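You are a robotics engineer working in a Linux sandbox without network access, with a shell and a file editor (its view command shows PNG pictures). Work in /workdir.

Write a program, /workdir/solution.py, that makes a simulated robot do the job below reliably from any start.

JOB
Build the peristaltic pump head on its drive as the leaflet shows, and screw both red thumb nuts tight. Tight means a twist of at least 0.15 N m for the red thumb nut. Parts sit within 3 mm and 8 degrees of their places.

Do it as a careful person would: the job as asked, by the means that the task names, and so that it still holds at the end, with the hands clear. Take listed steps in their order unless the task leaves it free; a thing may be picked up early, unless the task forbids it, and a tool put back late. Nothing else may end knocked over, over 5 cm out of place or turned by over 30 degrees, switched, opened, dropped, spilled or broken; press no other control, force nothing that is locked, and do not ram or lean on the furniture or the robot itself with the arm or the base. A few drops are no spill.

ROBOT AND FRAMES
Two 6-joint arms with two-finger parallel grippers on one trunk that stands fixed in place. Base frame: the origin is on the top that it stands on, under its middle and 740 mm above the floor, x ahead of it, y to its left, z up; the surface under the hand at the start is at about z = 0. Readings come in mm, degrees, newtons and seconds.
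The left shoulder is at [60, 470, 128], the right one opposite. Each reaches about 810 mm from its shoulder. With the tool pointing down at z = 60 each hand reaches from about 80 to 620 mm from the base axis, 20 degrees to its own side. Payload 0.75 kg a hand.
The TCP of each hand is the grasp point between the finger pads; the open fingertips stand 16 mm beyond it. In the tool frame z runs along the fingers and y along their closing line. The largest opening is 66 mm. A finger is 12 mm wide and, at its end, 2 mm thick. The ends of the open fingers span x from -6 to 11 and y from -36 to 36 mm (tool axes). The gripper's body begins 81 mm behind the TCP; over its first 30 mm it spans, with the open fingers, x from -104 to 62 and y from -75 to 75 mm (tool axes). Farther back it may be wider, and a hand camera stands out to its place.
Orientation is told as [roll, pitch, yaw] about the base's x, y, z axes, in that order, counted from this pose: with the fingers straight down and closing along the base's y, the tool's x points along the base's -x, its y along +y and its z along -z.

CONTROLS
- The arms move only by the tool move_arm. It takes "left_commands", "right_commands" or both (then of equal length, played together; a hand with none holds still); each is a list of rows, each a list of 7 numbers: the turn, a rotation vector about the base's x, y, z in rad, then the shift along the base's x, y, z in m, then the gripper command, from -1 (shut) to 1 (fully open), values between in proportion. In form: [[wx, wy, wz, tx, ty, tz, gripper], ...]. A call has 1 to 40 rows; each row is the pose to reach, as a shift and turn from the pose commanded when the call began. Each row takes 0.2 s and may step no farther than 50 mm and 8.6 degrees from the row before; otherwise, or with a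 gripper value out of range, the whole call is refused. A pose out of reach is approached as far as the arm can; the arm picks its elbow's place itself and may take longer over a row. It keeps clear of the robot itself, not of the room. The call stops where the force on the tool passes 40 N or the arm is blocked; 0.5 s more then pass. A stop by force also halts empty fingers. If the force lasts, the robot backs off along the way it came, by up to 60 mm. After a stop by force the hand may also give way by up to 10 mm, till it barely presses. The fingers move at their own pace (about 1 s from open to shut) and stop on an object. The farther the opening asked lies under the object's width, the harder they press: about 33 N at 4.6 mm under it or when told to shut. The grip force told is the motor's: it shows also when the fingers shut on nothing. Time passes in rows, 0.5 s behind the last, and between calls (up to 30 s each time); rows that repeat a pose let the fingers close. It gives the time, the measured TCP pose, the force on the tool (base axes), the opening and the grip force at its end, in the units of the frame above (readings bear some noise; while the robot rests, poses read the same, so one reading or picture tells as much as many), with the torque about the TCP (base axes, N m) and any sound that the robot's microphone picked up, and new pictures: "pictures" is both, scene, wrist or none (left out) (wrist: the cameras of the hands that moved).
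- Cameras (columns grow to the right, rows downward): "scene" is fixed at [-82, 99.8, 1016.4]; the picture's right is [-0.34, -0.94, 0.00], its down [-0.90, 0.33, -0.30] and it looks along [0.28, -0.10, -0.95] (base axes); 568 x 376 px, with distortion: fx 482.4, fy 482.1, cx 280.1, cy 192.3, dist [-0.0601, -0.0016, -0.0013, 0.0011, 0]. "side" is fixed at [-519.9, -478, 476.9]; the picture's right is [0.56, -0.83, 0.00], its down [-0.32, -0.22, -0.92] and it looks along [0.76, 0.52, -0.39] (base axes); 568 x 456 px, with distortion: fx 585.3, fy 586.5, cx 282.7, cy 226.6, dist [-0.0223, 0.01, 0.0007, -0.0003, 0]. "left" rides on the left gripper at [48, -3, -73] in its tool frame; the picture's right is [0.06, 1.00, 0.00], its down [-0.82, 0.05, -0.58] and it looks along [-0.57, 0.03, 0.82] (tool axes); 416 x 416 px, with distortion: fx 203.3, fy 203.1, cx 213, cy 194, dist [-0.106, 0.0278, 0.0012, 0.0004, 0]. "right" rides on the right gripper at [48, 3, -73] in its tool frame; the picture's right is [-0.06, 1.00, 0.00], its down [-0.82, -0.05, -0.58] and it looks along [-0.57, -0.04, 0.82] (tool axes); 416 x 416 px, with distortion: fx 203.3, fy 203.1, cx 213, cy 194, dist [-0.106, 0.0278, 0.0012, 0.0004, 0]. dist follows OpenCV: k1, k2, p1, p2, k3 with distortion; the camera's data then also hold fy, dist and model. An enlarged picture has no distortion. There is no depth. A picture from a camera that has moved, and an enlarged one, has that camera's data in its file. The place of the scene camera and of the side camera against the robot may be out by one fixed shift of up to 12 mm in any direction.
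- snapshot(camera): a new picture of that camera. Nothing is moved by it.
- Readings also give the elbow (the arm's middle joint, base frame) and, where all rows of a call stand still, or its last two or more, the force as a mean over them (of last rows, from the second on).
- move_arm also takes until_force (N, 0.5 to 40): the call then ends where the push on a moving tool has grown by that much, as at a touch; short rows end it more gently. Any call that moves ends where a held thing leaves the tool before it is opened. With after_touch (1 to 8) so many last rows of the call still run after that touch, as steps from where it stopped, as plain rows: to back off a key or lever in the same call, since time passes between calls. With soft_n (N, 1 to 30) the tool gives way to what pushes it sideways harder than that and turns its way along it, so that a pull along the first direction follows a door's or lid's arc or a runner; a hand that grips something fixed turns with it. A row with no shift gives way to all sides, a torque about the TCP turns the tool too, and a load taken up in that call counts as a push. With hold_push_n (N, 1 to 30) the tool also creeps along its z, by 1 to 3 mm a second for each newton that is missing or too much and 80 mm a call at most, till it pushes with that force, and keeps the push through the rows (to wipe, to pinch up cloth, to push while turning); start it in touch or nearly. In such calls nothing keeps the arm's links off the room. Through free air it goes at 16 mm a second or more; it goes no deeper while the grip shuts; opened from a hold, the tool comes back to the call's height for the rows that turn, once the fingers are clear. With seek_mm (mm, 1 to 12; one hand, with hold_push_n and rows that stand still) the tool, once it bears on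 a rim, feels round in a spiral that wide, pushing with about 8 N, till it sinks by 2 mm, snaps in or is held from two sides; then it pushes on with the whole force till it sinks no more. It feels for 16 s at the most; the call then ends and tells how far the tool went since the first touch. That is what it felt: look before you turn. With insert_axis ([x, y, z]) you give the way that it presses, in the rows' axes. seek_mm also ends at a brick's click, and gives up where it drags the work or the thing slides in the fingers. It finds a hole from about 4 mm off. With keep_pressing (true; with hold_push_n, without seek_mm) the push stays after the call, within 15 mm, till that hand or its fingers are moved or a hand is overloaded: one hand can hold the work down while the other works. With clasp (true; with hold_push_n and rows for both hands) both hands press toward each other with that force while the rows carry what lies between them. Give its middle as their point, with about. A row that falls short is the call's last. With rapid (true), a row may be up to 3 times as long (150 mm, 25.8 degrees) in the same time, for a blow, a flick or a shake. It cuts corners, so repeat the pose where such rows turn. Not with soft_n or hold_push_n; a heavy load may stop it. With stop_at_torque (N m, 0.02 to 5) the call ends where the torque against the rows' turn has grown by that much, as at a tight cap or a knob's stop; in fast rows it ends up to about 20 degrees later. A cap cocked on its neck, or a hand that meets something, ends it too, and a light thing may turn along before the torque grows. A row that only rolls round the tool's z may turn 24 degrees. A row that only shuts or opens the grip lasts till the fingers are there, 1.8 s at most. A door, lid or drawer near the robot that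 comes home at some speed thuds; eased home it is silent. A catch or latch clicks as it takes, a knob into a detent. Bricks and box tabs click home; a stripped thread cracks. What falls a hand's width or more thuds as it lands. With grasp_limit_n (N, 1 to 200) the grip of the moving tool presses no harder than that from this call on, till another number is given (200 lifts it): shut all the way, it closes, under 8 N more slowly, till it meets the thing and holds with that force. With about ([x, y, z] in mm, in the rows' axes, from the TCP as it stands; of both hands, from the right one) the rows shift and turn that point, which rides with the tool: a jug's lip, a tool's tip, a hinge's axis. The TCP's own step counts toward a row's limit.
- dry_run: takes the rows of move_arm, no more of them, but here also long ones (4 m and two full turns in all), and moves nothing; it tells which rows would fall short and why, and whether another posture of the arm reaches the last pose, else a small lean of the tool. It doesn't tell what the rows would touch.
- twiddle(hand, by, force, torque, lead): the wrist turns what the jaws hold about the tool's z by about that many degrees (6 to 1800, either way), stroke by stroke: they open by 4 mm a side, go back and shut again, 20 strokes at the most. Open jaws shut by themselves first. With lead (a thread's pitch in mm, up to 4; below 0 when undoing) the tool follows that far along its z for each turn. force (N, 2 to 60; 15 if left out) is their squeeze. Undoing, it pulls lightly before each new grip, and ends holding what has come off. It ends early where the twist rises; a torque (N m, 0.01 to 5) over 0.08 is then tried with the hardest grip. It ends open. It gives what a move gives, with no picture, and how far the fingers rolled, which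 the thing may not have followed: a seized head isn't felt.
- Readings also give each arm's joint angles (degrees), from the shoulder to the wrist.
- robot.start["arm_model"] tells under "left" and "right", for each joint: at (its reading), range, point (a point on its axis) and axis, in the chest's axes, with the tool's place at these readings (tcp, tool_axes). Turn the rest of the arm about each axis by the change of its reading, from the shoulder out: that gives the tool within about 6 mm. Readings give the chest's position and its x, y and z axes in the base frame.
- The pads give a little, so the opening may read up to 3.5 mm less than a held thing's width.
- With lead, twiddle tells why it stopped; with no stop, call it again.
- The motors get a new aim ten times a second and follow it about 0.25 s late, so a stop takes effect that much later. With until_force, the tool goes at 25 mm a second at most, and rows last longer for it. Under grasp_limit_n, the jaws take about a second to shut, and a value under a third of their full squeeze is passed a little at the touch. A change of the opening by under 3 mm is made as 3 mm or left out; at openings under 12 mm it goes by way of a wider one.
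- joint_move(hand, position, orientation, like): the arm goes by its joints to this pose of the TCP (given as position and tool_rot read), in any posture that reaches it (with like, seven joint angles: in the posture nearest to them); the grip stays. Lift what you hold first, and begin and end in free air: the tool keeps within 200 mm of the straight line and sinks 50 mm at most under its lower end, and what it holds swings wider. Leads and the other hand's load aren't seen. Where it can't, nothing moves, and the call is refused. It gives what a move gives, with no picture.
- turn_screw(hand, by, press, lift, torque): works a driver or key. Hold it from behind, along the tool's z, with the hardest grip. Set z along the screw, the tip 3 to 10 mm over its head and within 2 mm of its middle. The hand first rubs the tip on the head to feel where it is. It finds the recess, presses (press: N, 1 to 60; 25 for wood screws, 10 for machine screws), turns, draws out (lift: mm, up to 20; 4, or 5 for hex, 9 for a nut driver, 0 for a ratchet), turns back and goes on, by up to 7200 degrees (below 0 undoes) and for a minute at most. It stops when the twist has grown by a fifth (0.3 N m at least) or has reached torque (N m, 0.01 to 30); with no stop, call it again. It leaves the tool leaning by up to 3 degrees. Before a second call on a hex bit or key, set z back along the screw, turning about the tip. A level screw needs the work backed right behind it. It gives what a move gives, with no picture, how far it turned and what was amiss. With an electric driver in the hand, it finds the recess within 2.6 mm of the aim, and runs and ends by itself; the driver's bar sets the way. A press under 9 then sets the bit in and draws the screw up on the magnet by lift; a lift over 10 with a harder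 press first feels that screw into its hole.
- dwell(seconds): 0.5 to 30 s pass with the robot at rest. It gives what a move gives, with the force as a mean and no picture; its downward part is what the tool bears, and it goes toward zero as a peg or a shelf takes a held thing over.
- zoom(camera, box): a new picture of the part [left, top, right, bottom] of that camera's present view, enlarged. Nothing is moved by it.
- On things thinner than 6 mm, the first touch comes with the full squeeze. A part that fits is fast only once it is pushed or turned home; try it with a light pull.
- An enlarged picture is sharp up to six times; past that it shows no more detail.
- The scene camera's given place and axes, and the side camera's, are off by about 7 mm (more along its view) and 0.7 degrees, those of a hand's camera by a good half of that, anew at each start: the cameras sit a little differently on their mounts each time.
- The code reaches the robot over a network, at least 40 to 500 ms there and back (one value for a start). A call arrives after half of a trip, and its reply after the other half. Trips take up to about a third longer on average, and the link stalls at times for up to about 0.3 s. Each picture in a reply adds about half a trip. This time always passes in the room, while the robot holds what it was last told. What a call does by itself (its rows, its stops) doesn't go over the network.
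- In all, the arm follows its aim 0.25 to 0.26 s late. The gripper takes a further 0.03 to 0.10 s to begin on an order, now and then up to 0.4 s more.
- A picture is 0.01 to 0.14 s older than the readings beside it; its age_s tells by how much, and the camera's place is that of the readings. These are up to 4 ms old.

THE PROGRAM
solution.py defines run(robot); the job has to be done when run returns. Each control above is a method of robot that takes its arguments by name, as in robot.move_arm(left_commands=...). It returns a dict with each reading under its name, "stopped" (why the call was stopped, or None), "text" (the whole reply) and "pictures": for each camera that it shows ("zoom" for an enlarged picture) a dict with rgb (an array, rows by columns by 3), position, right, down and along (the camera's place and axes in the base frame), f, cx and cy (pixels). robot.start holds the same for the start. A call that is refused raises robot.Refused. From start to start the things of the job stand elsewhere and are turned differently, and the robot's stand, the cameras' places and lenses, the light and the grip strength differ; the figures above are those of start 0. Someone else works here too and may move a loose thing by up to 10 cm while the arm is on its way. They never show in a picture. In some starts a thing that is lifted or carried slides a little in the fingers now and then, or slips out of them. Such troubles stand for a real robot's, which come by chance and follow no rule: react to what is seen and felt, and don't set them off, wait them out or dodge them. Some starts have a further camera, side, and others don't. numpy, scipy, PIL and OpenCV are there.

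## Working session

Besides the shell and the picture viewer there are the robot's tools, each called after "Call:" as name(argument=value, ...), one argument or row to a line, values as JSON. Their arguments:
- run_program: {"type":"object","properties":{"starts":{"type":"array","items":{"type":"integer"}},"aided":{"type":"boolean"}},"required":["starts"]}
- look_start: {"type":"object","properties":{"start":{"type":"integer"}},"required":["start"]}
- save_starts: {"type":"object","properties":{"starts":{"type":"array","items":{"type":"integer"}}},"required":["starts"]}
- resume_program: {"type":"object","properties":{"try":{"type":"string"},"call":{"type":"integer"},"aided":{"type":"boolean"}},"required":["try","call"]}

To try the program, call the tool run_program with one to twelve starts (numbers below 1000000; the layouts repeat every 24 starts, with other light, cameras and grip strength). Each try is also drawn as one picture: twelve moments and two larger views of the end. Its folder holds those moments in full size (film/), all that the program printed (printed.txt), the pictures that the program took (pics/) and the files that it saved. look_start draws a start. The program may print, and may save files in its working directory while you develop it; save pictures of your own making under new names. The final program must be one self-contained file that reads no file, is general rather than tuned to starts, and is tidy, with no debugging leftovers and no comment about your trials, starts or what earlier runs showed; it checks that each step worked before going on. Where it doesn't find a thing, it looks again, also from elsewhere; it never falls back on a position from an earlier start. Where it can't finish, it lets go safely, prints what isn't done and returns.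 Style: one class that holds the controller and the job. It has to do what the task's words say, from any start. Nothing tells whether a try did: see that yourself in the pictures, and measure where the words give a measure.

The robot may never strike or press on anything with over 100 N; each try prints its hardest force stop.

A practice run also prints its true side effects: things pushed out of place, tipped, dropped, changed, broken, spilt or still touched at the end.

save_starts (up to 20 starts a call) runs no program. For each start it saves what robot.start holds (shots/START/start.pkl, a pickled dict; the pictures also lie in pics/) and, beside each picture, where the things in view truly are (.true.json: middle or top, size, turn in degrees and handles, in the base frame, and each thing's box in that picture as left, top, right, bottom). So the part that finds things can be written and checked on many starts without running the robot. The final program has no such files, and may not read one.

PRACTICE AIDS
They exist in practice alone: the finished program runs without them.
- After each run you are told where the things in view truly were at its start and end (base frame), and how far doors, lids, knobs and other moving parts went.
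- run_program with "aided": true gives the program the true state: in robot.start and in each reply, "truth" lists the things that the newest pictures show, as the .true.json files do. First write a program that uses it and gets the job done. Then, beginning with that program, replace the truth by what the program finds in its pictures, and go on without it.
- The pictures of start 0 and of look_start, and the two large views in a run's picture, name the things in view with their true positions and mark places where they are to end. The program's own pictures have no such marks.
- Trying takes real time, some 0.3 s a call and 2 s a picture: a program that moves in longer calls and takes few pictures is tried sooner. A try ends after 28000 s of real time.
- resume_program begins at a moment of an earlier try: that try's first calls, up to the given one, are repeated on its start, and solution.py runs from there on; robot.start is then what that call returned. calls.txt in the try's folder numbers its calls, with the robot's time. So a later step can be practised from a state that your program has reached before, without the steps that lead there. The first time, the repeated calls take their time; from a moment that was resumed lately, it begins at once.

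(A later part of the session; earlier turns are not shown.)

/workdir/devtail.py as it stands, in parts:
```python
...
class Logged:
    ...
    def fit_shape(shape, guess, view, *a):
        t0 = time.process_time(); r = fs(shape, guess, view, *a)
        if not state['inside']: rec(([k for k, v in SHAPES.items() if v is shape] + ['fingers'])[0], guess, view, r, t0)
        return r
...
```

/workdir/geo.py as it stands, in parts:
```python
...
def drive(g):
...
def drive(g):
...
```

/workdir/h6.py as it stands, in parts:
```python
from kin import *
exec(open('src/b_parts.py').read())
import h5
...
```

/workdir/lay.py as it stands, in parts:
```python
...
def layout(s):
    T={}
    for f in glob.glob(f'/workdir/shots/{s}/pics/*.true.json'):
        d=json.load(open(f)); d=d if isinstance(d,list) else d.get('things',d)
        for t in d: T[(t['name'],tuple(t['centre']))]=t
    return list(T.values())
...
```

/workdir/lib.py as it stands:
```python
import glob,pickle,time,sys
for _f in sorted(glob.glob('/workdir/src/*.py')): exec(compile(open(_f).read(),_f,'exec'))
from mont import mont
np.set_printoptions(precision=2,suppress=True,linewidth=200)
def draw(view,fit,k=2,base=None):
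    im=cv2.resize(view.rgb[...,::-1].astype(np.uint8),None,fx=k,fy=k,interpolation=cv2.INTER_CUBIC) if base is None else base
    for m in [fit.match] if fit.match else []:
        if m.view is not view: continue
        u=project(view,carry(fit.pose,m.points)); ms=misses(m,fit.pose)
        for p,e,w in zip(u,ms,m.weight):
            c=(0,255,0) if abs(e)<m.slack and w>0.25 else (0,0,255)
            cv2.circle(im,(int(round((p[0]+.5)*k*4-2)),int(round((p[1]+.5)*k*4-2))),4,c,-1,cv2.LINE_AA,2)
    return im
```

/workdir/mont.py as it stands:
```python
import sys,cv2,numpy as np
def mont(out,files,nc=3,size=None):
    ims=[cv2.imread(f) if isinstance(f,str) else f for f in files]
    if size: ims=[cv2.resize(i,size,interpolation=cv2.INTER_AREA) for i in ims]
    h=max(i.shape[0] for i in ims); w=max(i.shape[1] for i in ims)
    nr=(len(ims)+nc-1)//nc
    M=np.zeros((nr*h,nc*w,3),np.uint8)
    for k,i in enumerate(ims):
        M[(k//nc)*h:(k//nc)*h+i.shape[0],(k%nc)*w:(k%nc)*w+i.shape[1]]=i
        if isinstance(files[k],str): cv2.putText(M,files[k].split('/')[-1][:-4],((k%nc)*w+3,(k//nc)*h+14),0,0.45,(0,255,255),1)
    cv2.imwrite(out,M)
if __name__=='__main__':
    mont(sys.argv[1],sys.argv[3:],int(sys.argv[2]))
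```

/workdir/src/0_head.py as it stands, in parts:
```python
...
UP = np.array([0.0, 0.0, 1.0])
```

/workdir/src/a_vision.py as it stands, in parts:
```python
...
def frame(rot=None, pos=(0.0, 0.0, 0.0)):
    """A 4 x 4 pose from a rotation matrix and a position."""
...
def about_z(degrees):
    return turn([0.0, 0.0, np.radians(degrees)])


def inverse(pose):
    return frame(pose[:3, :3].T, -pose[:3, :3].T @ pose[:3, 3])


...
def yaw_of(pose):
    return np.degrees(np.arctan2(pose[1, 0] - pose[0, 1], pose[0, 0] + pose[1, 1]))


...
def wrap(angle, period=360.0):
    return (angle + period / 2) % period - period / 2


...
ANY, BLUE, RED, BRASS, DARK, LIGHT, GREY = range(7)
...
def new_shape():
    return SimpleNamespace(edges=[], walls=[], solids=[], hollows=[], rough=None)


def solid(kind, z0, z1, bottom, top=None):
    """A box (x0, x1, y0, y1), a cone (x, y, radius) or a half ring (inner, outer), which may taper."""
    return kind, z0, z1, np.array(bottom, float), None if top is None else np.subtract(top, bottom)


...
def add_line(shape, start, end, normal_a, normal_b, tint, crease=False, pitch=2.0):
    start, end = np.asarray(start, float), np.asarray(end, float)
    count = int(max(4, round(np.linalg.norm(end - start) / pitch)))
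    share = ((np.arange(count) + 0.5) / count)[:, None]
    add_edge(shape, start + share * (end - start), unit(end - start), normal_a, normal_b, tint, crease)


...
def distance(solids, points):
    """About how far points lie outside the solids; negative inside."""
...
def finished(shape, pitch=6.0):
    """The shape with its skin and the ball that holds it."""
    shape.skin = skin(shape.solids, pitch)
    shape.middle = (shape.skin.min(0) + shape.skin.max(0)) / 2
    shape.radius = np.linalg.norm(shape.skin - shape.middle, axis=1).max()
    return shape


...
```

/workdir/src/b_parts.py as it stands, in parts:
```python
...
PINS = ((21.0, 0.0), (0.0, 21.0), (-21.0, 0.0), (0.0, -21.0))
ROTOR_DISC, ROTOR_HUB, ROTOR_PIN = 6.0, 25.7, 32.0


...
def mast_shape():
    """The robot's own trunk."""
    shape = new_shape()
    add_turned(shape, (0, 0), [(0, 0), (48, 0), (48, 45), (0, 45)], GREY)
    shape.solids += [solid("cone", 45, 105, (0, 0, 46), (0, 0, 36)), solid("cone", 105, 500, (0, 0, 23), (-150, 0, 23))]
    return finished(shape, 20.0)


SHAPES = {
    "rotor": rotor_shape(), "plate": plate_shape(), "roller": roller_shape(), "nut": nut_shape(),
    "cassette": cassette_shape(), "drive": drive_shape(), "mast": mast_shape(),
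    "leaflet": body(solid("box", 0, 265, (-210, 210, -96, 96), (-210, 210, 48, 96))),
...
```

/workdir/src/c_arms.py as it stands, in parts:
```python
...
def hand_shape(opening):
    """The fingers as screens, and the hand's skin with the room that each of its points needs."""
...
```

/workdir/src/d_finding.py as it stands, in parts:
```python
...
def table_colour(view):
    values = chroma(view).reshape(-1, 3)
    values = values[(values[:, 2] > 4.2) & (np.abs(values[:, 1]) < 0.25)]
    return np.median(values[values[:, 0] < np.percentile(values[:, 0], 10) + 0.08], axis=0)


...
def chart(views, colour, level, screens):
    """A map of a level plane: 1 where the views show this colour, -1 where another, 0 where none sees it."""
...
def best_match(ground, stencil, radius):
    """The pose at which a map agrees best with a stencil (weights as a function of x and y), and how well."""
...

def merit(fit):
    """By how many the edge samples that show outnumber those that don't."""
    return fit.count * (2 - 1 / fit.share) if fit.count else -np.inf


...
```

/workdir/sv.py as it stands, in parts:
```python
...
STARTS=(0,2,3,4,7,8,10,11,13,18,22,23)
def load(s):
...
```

```bash
cd /workdir && export OMP_NUM_THREADS=1 && python3 - <<'EOF'
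from p1 import *
for s in range(24):
    L=layout(s)+(layout(s+24) if s+24<40 else []); r=[t for t in L if 'rest' in t['name']]; p=[t for t in L if 'plate' in t['name']]
    if r and p:
        r,p=r[0],p[0]; d=about_z(-r['yaw'])@(np.array(p['centre'])-r['centre']); print(s,r['size'],r['yaw'],'plate at',d.round(),p['yaw']-r['yaw'],p['tilt'])
EOF
cat sv.py; python3 - <<'EOF'
import pickle,cv2,numpy as np,sys
sys.path.insert(0,'/workdir')
from mont import mont
ims=[]
for run in ('005_start0','005_start24'):
    L=pickle.load(open(f'/workdir/runs/{run}/log.pkl','rb'))
    for e in L:
        if e.get('tag') in('zoom_plate','view_plate','zoom_rotor plate','view_rotor plate'):
            for k,p in e['r']['pictures'].items(): ims.append(cv2.resize(np.array(p['rgb'])[...,::-1].astype(np.uint8),(400,400)))
    print(set(e.get('tag') for e in L))
mont('/tmp/m.png',ims[:8],4)
EOF
```

```text
0 [168.0, 84.0, 18.0] -82.0 plate at [44. -0. 13.] 0.0 0
1 [168.0, 84.0, 18.0] -90.0 plate at [44.  1. 13.] 0.0 0
2 [168.0, 84.0, 18.0] 93.0 plate at [44. -0. 13.] 0.0 0
3 [168.0, 84.0, 18.0] -105.0 plate at [43.  0. 13.] 0.0 0
4 [168.0, 84.0, 18.0] -69.0 plate at [44.  0. 13.] 0.0 0
5 [168.0, 84.0, 18.0] -85.0 plate at [43.  0. 13.] 0.0 0
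6 [168.0, 84.0, 18.0] -93.0 plate at [44.  0. 13.] 0.0 0
7 [168.0, 84.0, 18.0] -88.0 plate at [44.  0. 13.] 0.0 0
8 [168.0, 84.0, 18.0] -84.0 plate at [43.  0. 13.] 0.0 0
9 [168.0, 84.0, 18.0] -84.0 plate at [44.  0. 13.] 0.0 0
10 [168.0, 84.0, 18.0] -90.0 plate at [44. -0. 13.] 0.0 0
11 [168.0, 84.0, 18.0] -103.0 plate at [44. -0. 13.] 0.0 0
12 [168.0, 84.0, 18.0] -79.0 plate at [44. -0. 13.] 0.0 0
14 [168.0, 84.0, 18.0] -91.0 plate at [44. -0. 13.] 0.0 0
15 [168.0, 84.0, 18.0] -99.0 plate at [44. -0. 13.] 0.0 0
16 [168.0, 84.0, 18.0] -109.0 plate at [44.  0. 13.] 0.0 0
17 [168.0, 84.0, 18.0] -83.0 plate at [43. -0. 13.] 0.0 0
18 [168.0, 84.0, 18.0] -76.0 plate at [44. -1. 13.] 0.0 0
19 [168.0, 84.0, 18.0] -94.0 plate at [43.  0. 13.] 0.0 0
20 [168.0, 84.0, 18.0] -80.0 plate at [44. -1. 13.] 0.0 0
21 [168.0, 84.0, 18.0] -102.0 plate at [44.  0. 13.] 0.0 0
22 [168.0, 84.0, 18.0] -84.0 plate at [44.  0. 13.] 0.0 0
23 [168.0, 84.0, 18.0] -89.0 plate at [44.  0. 13.] 0.0 0
from lib import *
from lay import layout
STARTS=(0,2,3,4,7,8,10,11,13,18,22,23)
def load(s):
    L=pickle.load(open(f'/workdir/runs/007_start{s}/log.pkl','rb'))
    st=L[0]['r']; arms={n:new_arm(n,st) for n in ('right','left')}
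    out=SimpleNamespace(arms=arms,fingers={},survey=[],start=st); tag=None
    for e in L[1:]:
        if e['call']=='note': tag=e; continue
        r=e['r']
        if e['call']=='move_arm':
            for a in arms.values(): take_readings(a,r)
            continue
        pic=list(r['pictures'].values())[0]
        if tag['tag']=='scene': out.scene=view_of(pic); continue
        a=arms[tag['hand']]; v=view_of(pic); v.arm,v.joints,v.opening=a,a.joints,a.opening; placed(v)
        if tag['tag']=='fingers': out.fingers[a.name]=v
        elif e['call']=='snapshot': out.survey.append([v])
        else: out.survey[-1].append(v)
    return out
{'move', 'view_roller', 'view_cassette', 'view_rotor', 'zoom_rotor', 'zoom_plate', 'view_nut', 'start', 'zoom_nut', 'zoom_drive', 'view_plate', 'zoom_roller', 'zoom_cassette', 'view_drive'}
{'move', 'view_roller', 'view_cassette', 'view_rotor', 'zoom_rotor', 'zoom_plate', 'view_nut', 'start', 'zoom_nut', 'zoom_drive', 'view_plate', 'zoom_roller', 'zoom_cassette', 'view_drive'}
```

View /workdir/runs/010_start1/film.png

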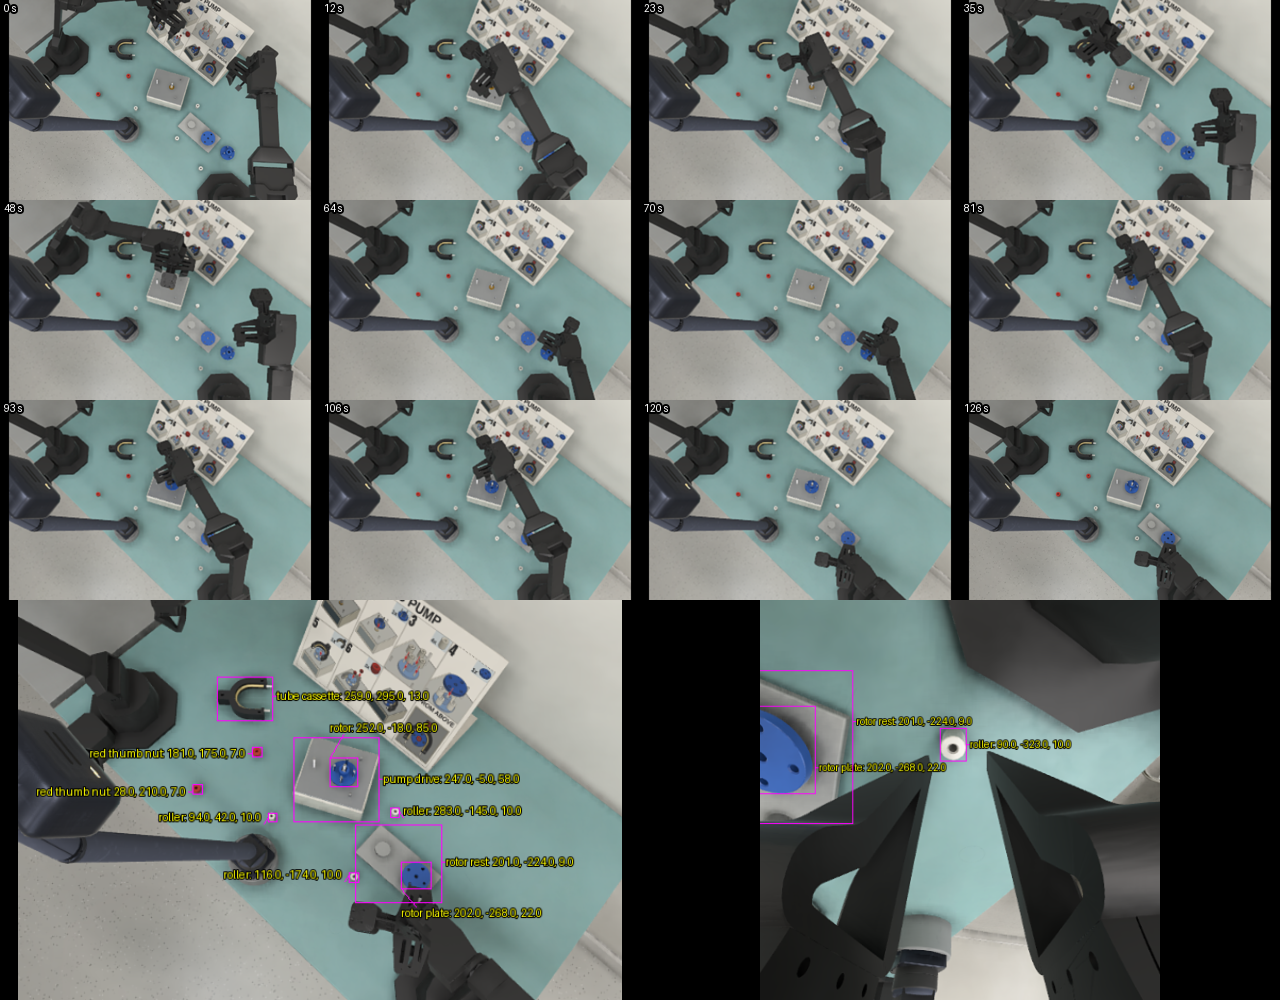

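View /tmp/m.png

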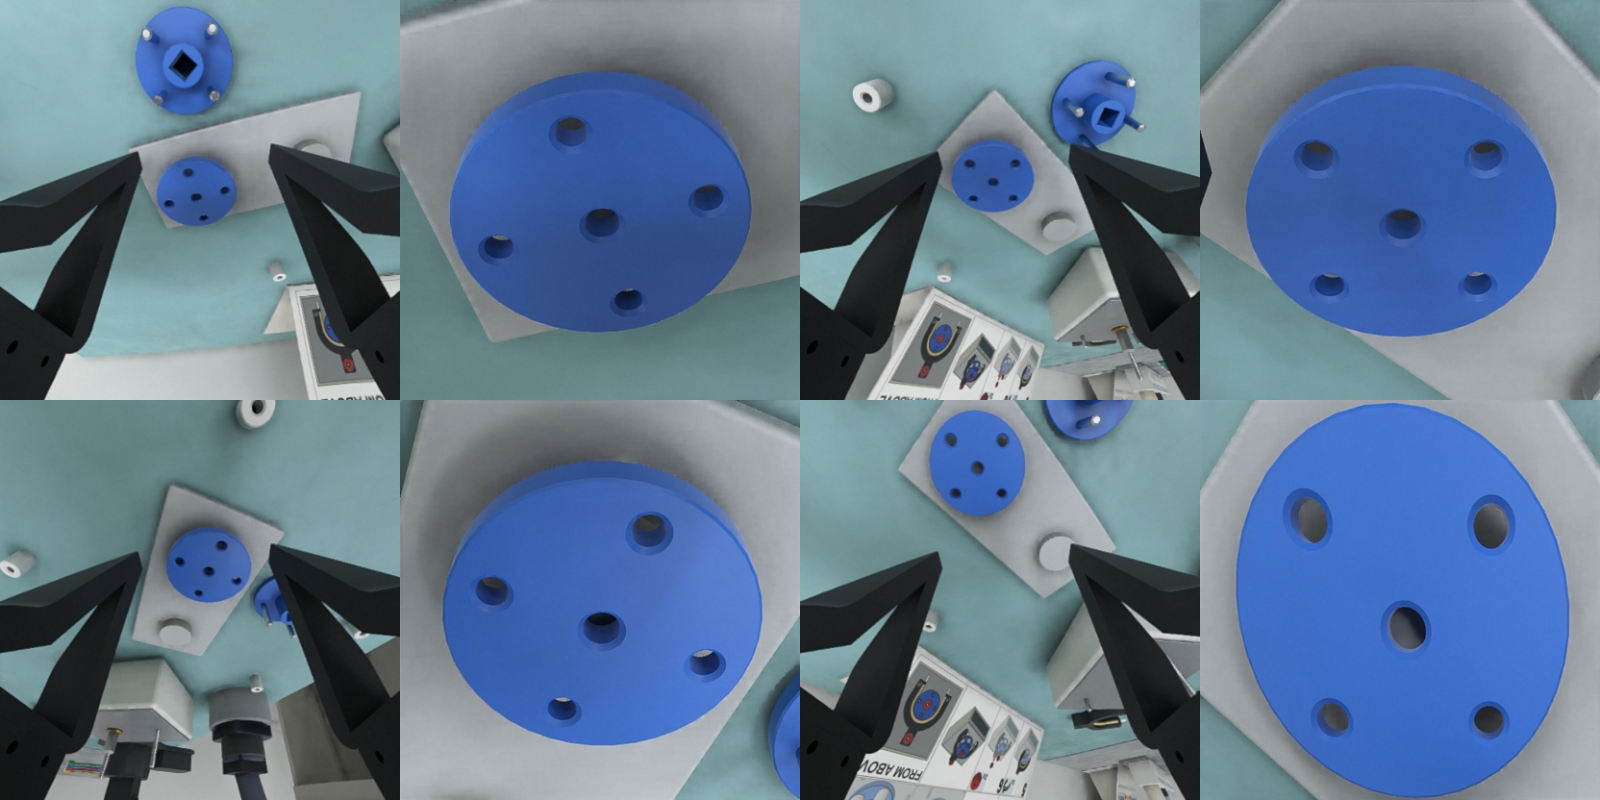

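```bash
cd /workdir && export OMP_NUM_THREADS=1 && cat k7.py; ls /tmp/D*.pkl | head -3
```

```text
from sv import *
ims=[];ims2=[]
for s in STARTS:
    D=pickle.load(open(f'/tmp/D{s}.pkl','rb')); T=layout(s); t0=time.time()
    V=[v for vs in D.survey for v in vs]; W=[vs[0] for vs in D.survey]
    t=[t for t in T if t['name']=='pump drive'][0]
    G=D.drive@inverse(frame(about_z(t['yaw']),np.r_[t['centre'][:2],0]-about_z(t['yaw'])@[0,14,0]))
    m=fit_shape(SHAPES['mast'],np.eye(4),W,(25,12,6,3),(12,12,.5,.1,.1,.1),[(SHAPES['drive'],D.drive,3)])
    scr=[(SHAPES['drive'],D.drive,0),(SHAPES['mast'],m.pose,0)]
    g=chart(W,'table',0,scr); sc,L=best_match(g,leaflet_stencil,290)
    t=([t for t in T if 'leaflet' in t['name']]+[dict(centre=[0,0],yaw=0)])[0]; Lg=inverse(G)@L
    d=chart(W,'dark',24,scr+[(SHAPES['leaflet'],L,0)]); s2,C=best_match(d,cassette_stencil,100); Cg=inverse(G)@C
    c=[t for t in T if 'cassette' in t['name']][0]
    print(s,'mast',round(m.share,2),m.pose[:2,3],G[:2,3],'| leaf',round(sc,2),Lg[:2,3]-t['centre'][:2],round(wrap(yaw_of(Lg)-t['yaw'])),'| cas',round(s2,2),carry(Cg,[0,13,0])[:2]-c['centre'][:2],round(wrap(yaw_of(Cg)-c['yaw'])),round(time.time()-t0,1))
    im=np.dstack([g,g,np.maximum(d,-abs(g))]); im=(127+127*im).astype(np.uint8)
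    P=(carry(L,[(-210,-96,0),(210,-96,0),(210,96,0),(-210,96,0)])[:,:2]-GROUND[0,0])/CELL
    cv2.polylines(im,[P[:,::-1].astype(np.int32)],True,(0,255,255)); ims.append(im[::-1,::-1])
mont('/tmp/m.png',ims,4)
/tmp/D0.pkl
/tmp/D10.pkl
/tmp/D11.pkl
```

```bash
cd /workdir && export OMP_NUM_THREADS=1 && python3 - <<'EOF'
p='src/b_parts.py'; s=open(p).read()
s=s.replace('''SHAPES = {
''','''def rest_shape():
    """The slab with two pedestals that the plate lies on."""
    shape = new_shape()
    for quarter in range(4):
        (out, along), (half, length) = about_z(90 * quarter).T[:2], ((84, 42), (42, 84))[quarter % 2]
        for level, face in ((0.0, -UP), (SLAB, UP)):
            middle = half * out + level * UP
            add_line(shape, middle - (length - 4) * along, middle + (length - 4) * along, out, face, GREY, pitch=4.0)
    shape.solids += [solid("box", 0, SLAB, (-84, 84, -42, 42))] + [solid("cone", SLAB, 18, (x, 0, 15)) for x in (44, -44)]
    return finished(shape, 20.0)


SHAPES = {
''').replace('"mast": mast_shape(),','"mast": mast_shape(), "rest": rest_shape(),').replace("ROTOR_DISC, ROTOR_HUB, ROTOR_PIN = 6.0, 25.7, 32.0","ROTOR_DISC, ROTOR_HUB, ROTOR_PIN = 6.0, 25.7, 32.0\nSLAB = 6.0                       # height of the rest's slab")
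open(p,'w').write(s)
p='src/d_finding.py'; s=open(p).read()
s=s.replace('''def merit(fit):''','''def rest_stencil(points):
    outside = distance(SHAPES["rest"].solids, points + [0, 0, 1])
    return 1.0 * ((5 < outside) & (outside < 16)) - 0.8 * (outside < -0.5)


def merit(fit):''')
open(p,'w').write(s)
EOF
cat > k10.py <<'EOF'
from sv import *
ims=[]
for s in STARTS:
    D=pickle.load(open(f'/tmp/D{s}.pkl','rb')); T=layout(s); t0=time.time()
    W=[vs[0] for vs in D.survey]
    for v in W: v.masks=None; v.arm.table=table_colour([w for w in W if w.arm.name==v.arm.name][0]); v.screens=[(f,v.tool,.6) for f in hand_shape(66).fingers]
    t=[t for t in T if t['name']=='pump drive'][0]
    G=D.drive@inverse(frame(about_z(t['yaw']),np.r_[t['centre'][:2],0]-about_z(t['yaw'])@[0,14,0]))
    scr=[(SHAPES['drive'],D.drive,0),(SHAPES['mast'],np.eye(4),0)]
    g=chart(W,'table',0,scr); sc,L=best_match(g,rest_stencil,112)
    t=([t for t in T if 'rest' in t['name']]+[dict(centre=[0,0],yaw=0)])[0]; o=[]
    e=lambda L:str(np.round(np.r_[(inverse(G)@L)[:2,3]-t['centre'][:2],wrap(yaw_of(inverse(G)@L)-t['yaw'],180)],1))
    for v in W:
        f=fit_shape(SHAPES['rest'],L,v,(10,5,2.6),(5,5,.5,.1,.1,3),scr)
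        if f.count>20: o.append('%.2f/%d %s'%(f.share,f.count,e(f.pose)))
    print(s,round(sc,2),e(L),*o,round(time.time()-t0,1))
EOF
python3 k10.py
```

```text
0 0.89 [ 6.  -0.7  3.1] 1.00/118 [ 9.3 -1.3 -0.4] 1.00/51 [1.5 0.8 0.5] 0.88/100 [-0.  -0.1 -0.7] 1.6
2 0.92 [ 4.4  0.5 -2.8] 0.91/107 [-1.7  0.9  0.4] 1.00/99 [8.3 0.5 0.5] 1.00/56 [-1.9 -1.8  0.3] 1.4
3 0.93 [ 212.3 -190.4   73.9] 1.00/118 [ 210.1 -191.5   75.9] 1.00/55 [ 215.5 -191.8   75.4] 0.84/88 [ 216.3 -197.1   76. ] 1.5
4 0.89 [0.7 1.2 2. ] 0.95/87 [ 9.8  3.1 -0.2] 1.00/77 [-1.6  4.2 -0.1] 0.86/101 [-9.4 -0.8  0. ] 0.91/107 [-0.7  0.6 -0. ] 1.5
7 0.95 [ 3.3  0.1 -0.6] 1.00/118 [3.8 1.7 0.2] 1.00/70 [0.2 2.6 0.2] 0.89/105 [-4.6 -4.5  0.1] 0.91/107 [ 0.1 -0.4  0. ] 1.5
8 0.88 [0.2 5.8 0.3] 0.88/104 [ 2.2  5.1 -0.5] 0.82/63 [ 0.5  3.8 -0.2] 0.71/70 [-2.4  5.4 -0.2] 0.81/96 [ 0.6  1.7 -0.1] 1.3
10 0.93 [-5.2  1.5 -1.1] 1.00/118 [-7.8  4.1 -0.4] 1.00/57 [-0.2  3.  -0.2] 0.86/79 [ 2.1 -0.2 -0.4] 0.90/106 [-0.6 -1.1 -0.6] 1.3
11 0.96 [-2.5  3.4 -0. ] 1.00/90 [-5.6  3.6 -0.7] 0.97/64 [-4.7  3.7 -0.2] 0.83/98 [-6.5  1.1  0. ] 0.91/107 [-3.4  0.6 -0. ] 1.2
13 0.93 [  89.5 -127.7   89.1] 1.00/118 [  86.9 -124.2  -90. ] 1.00/81 [  94.  -125.9  -89.9] 0.90/106 [  97.5 -128.9   89.7] 0.91/95 [  93.5 -129.4   89.9] 1.4
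18 0.94 [ 0.3  4.7 -1.5] 1.00/118 [ 1.5  4.1 -0.8] 0.84/99 [-1.1  6.  -0.6] 0.89/105 [-3.8 -0.6 -0.8] 0.92/109 [-1.   0.5 -0.9] 1.3
22 0.92 [-4.   5.6 -2.1] 1.00/101 [-8.1  5.   0.6] 1.00/63 [-0.   3.9  0.6] 0.18/21 [-4.2  6.2 -1.2] 0.90/106 [-0.8  2.5  0.5] 1.3
23 0.97 [-2.7  1.6  0.2] 1.00/118 [-4.7  1.5  0.3] 0.85/72 [ 5.  -0.1  0.7] 0.88/97 [-0.2 -2.6  0.4] 1.4
```

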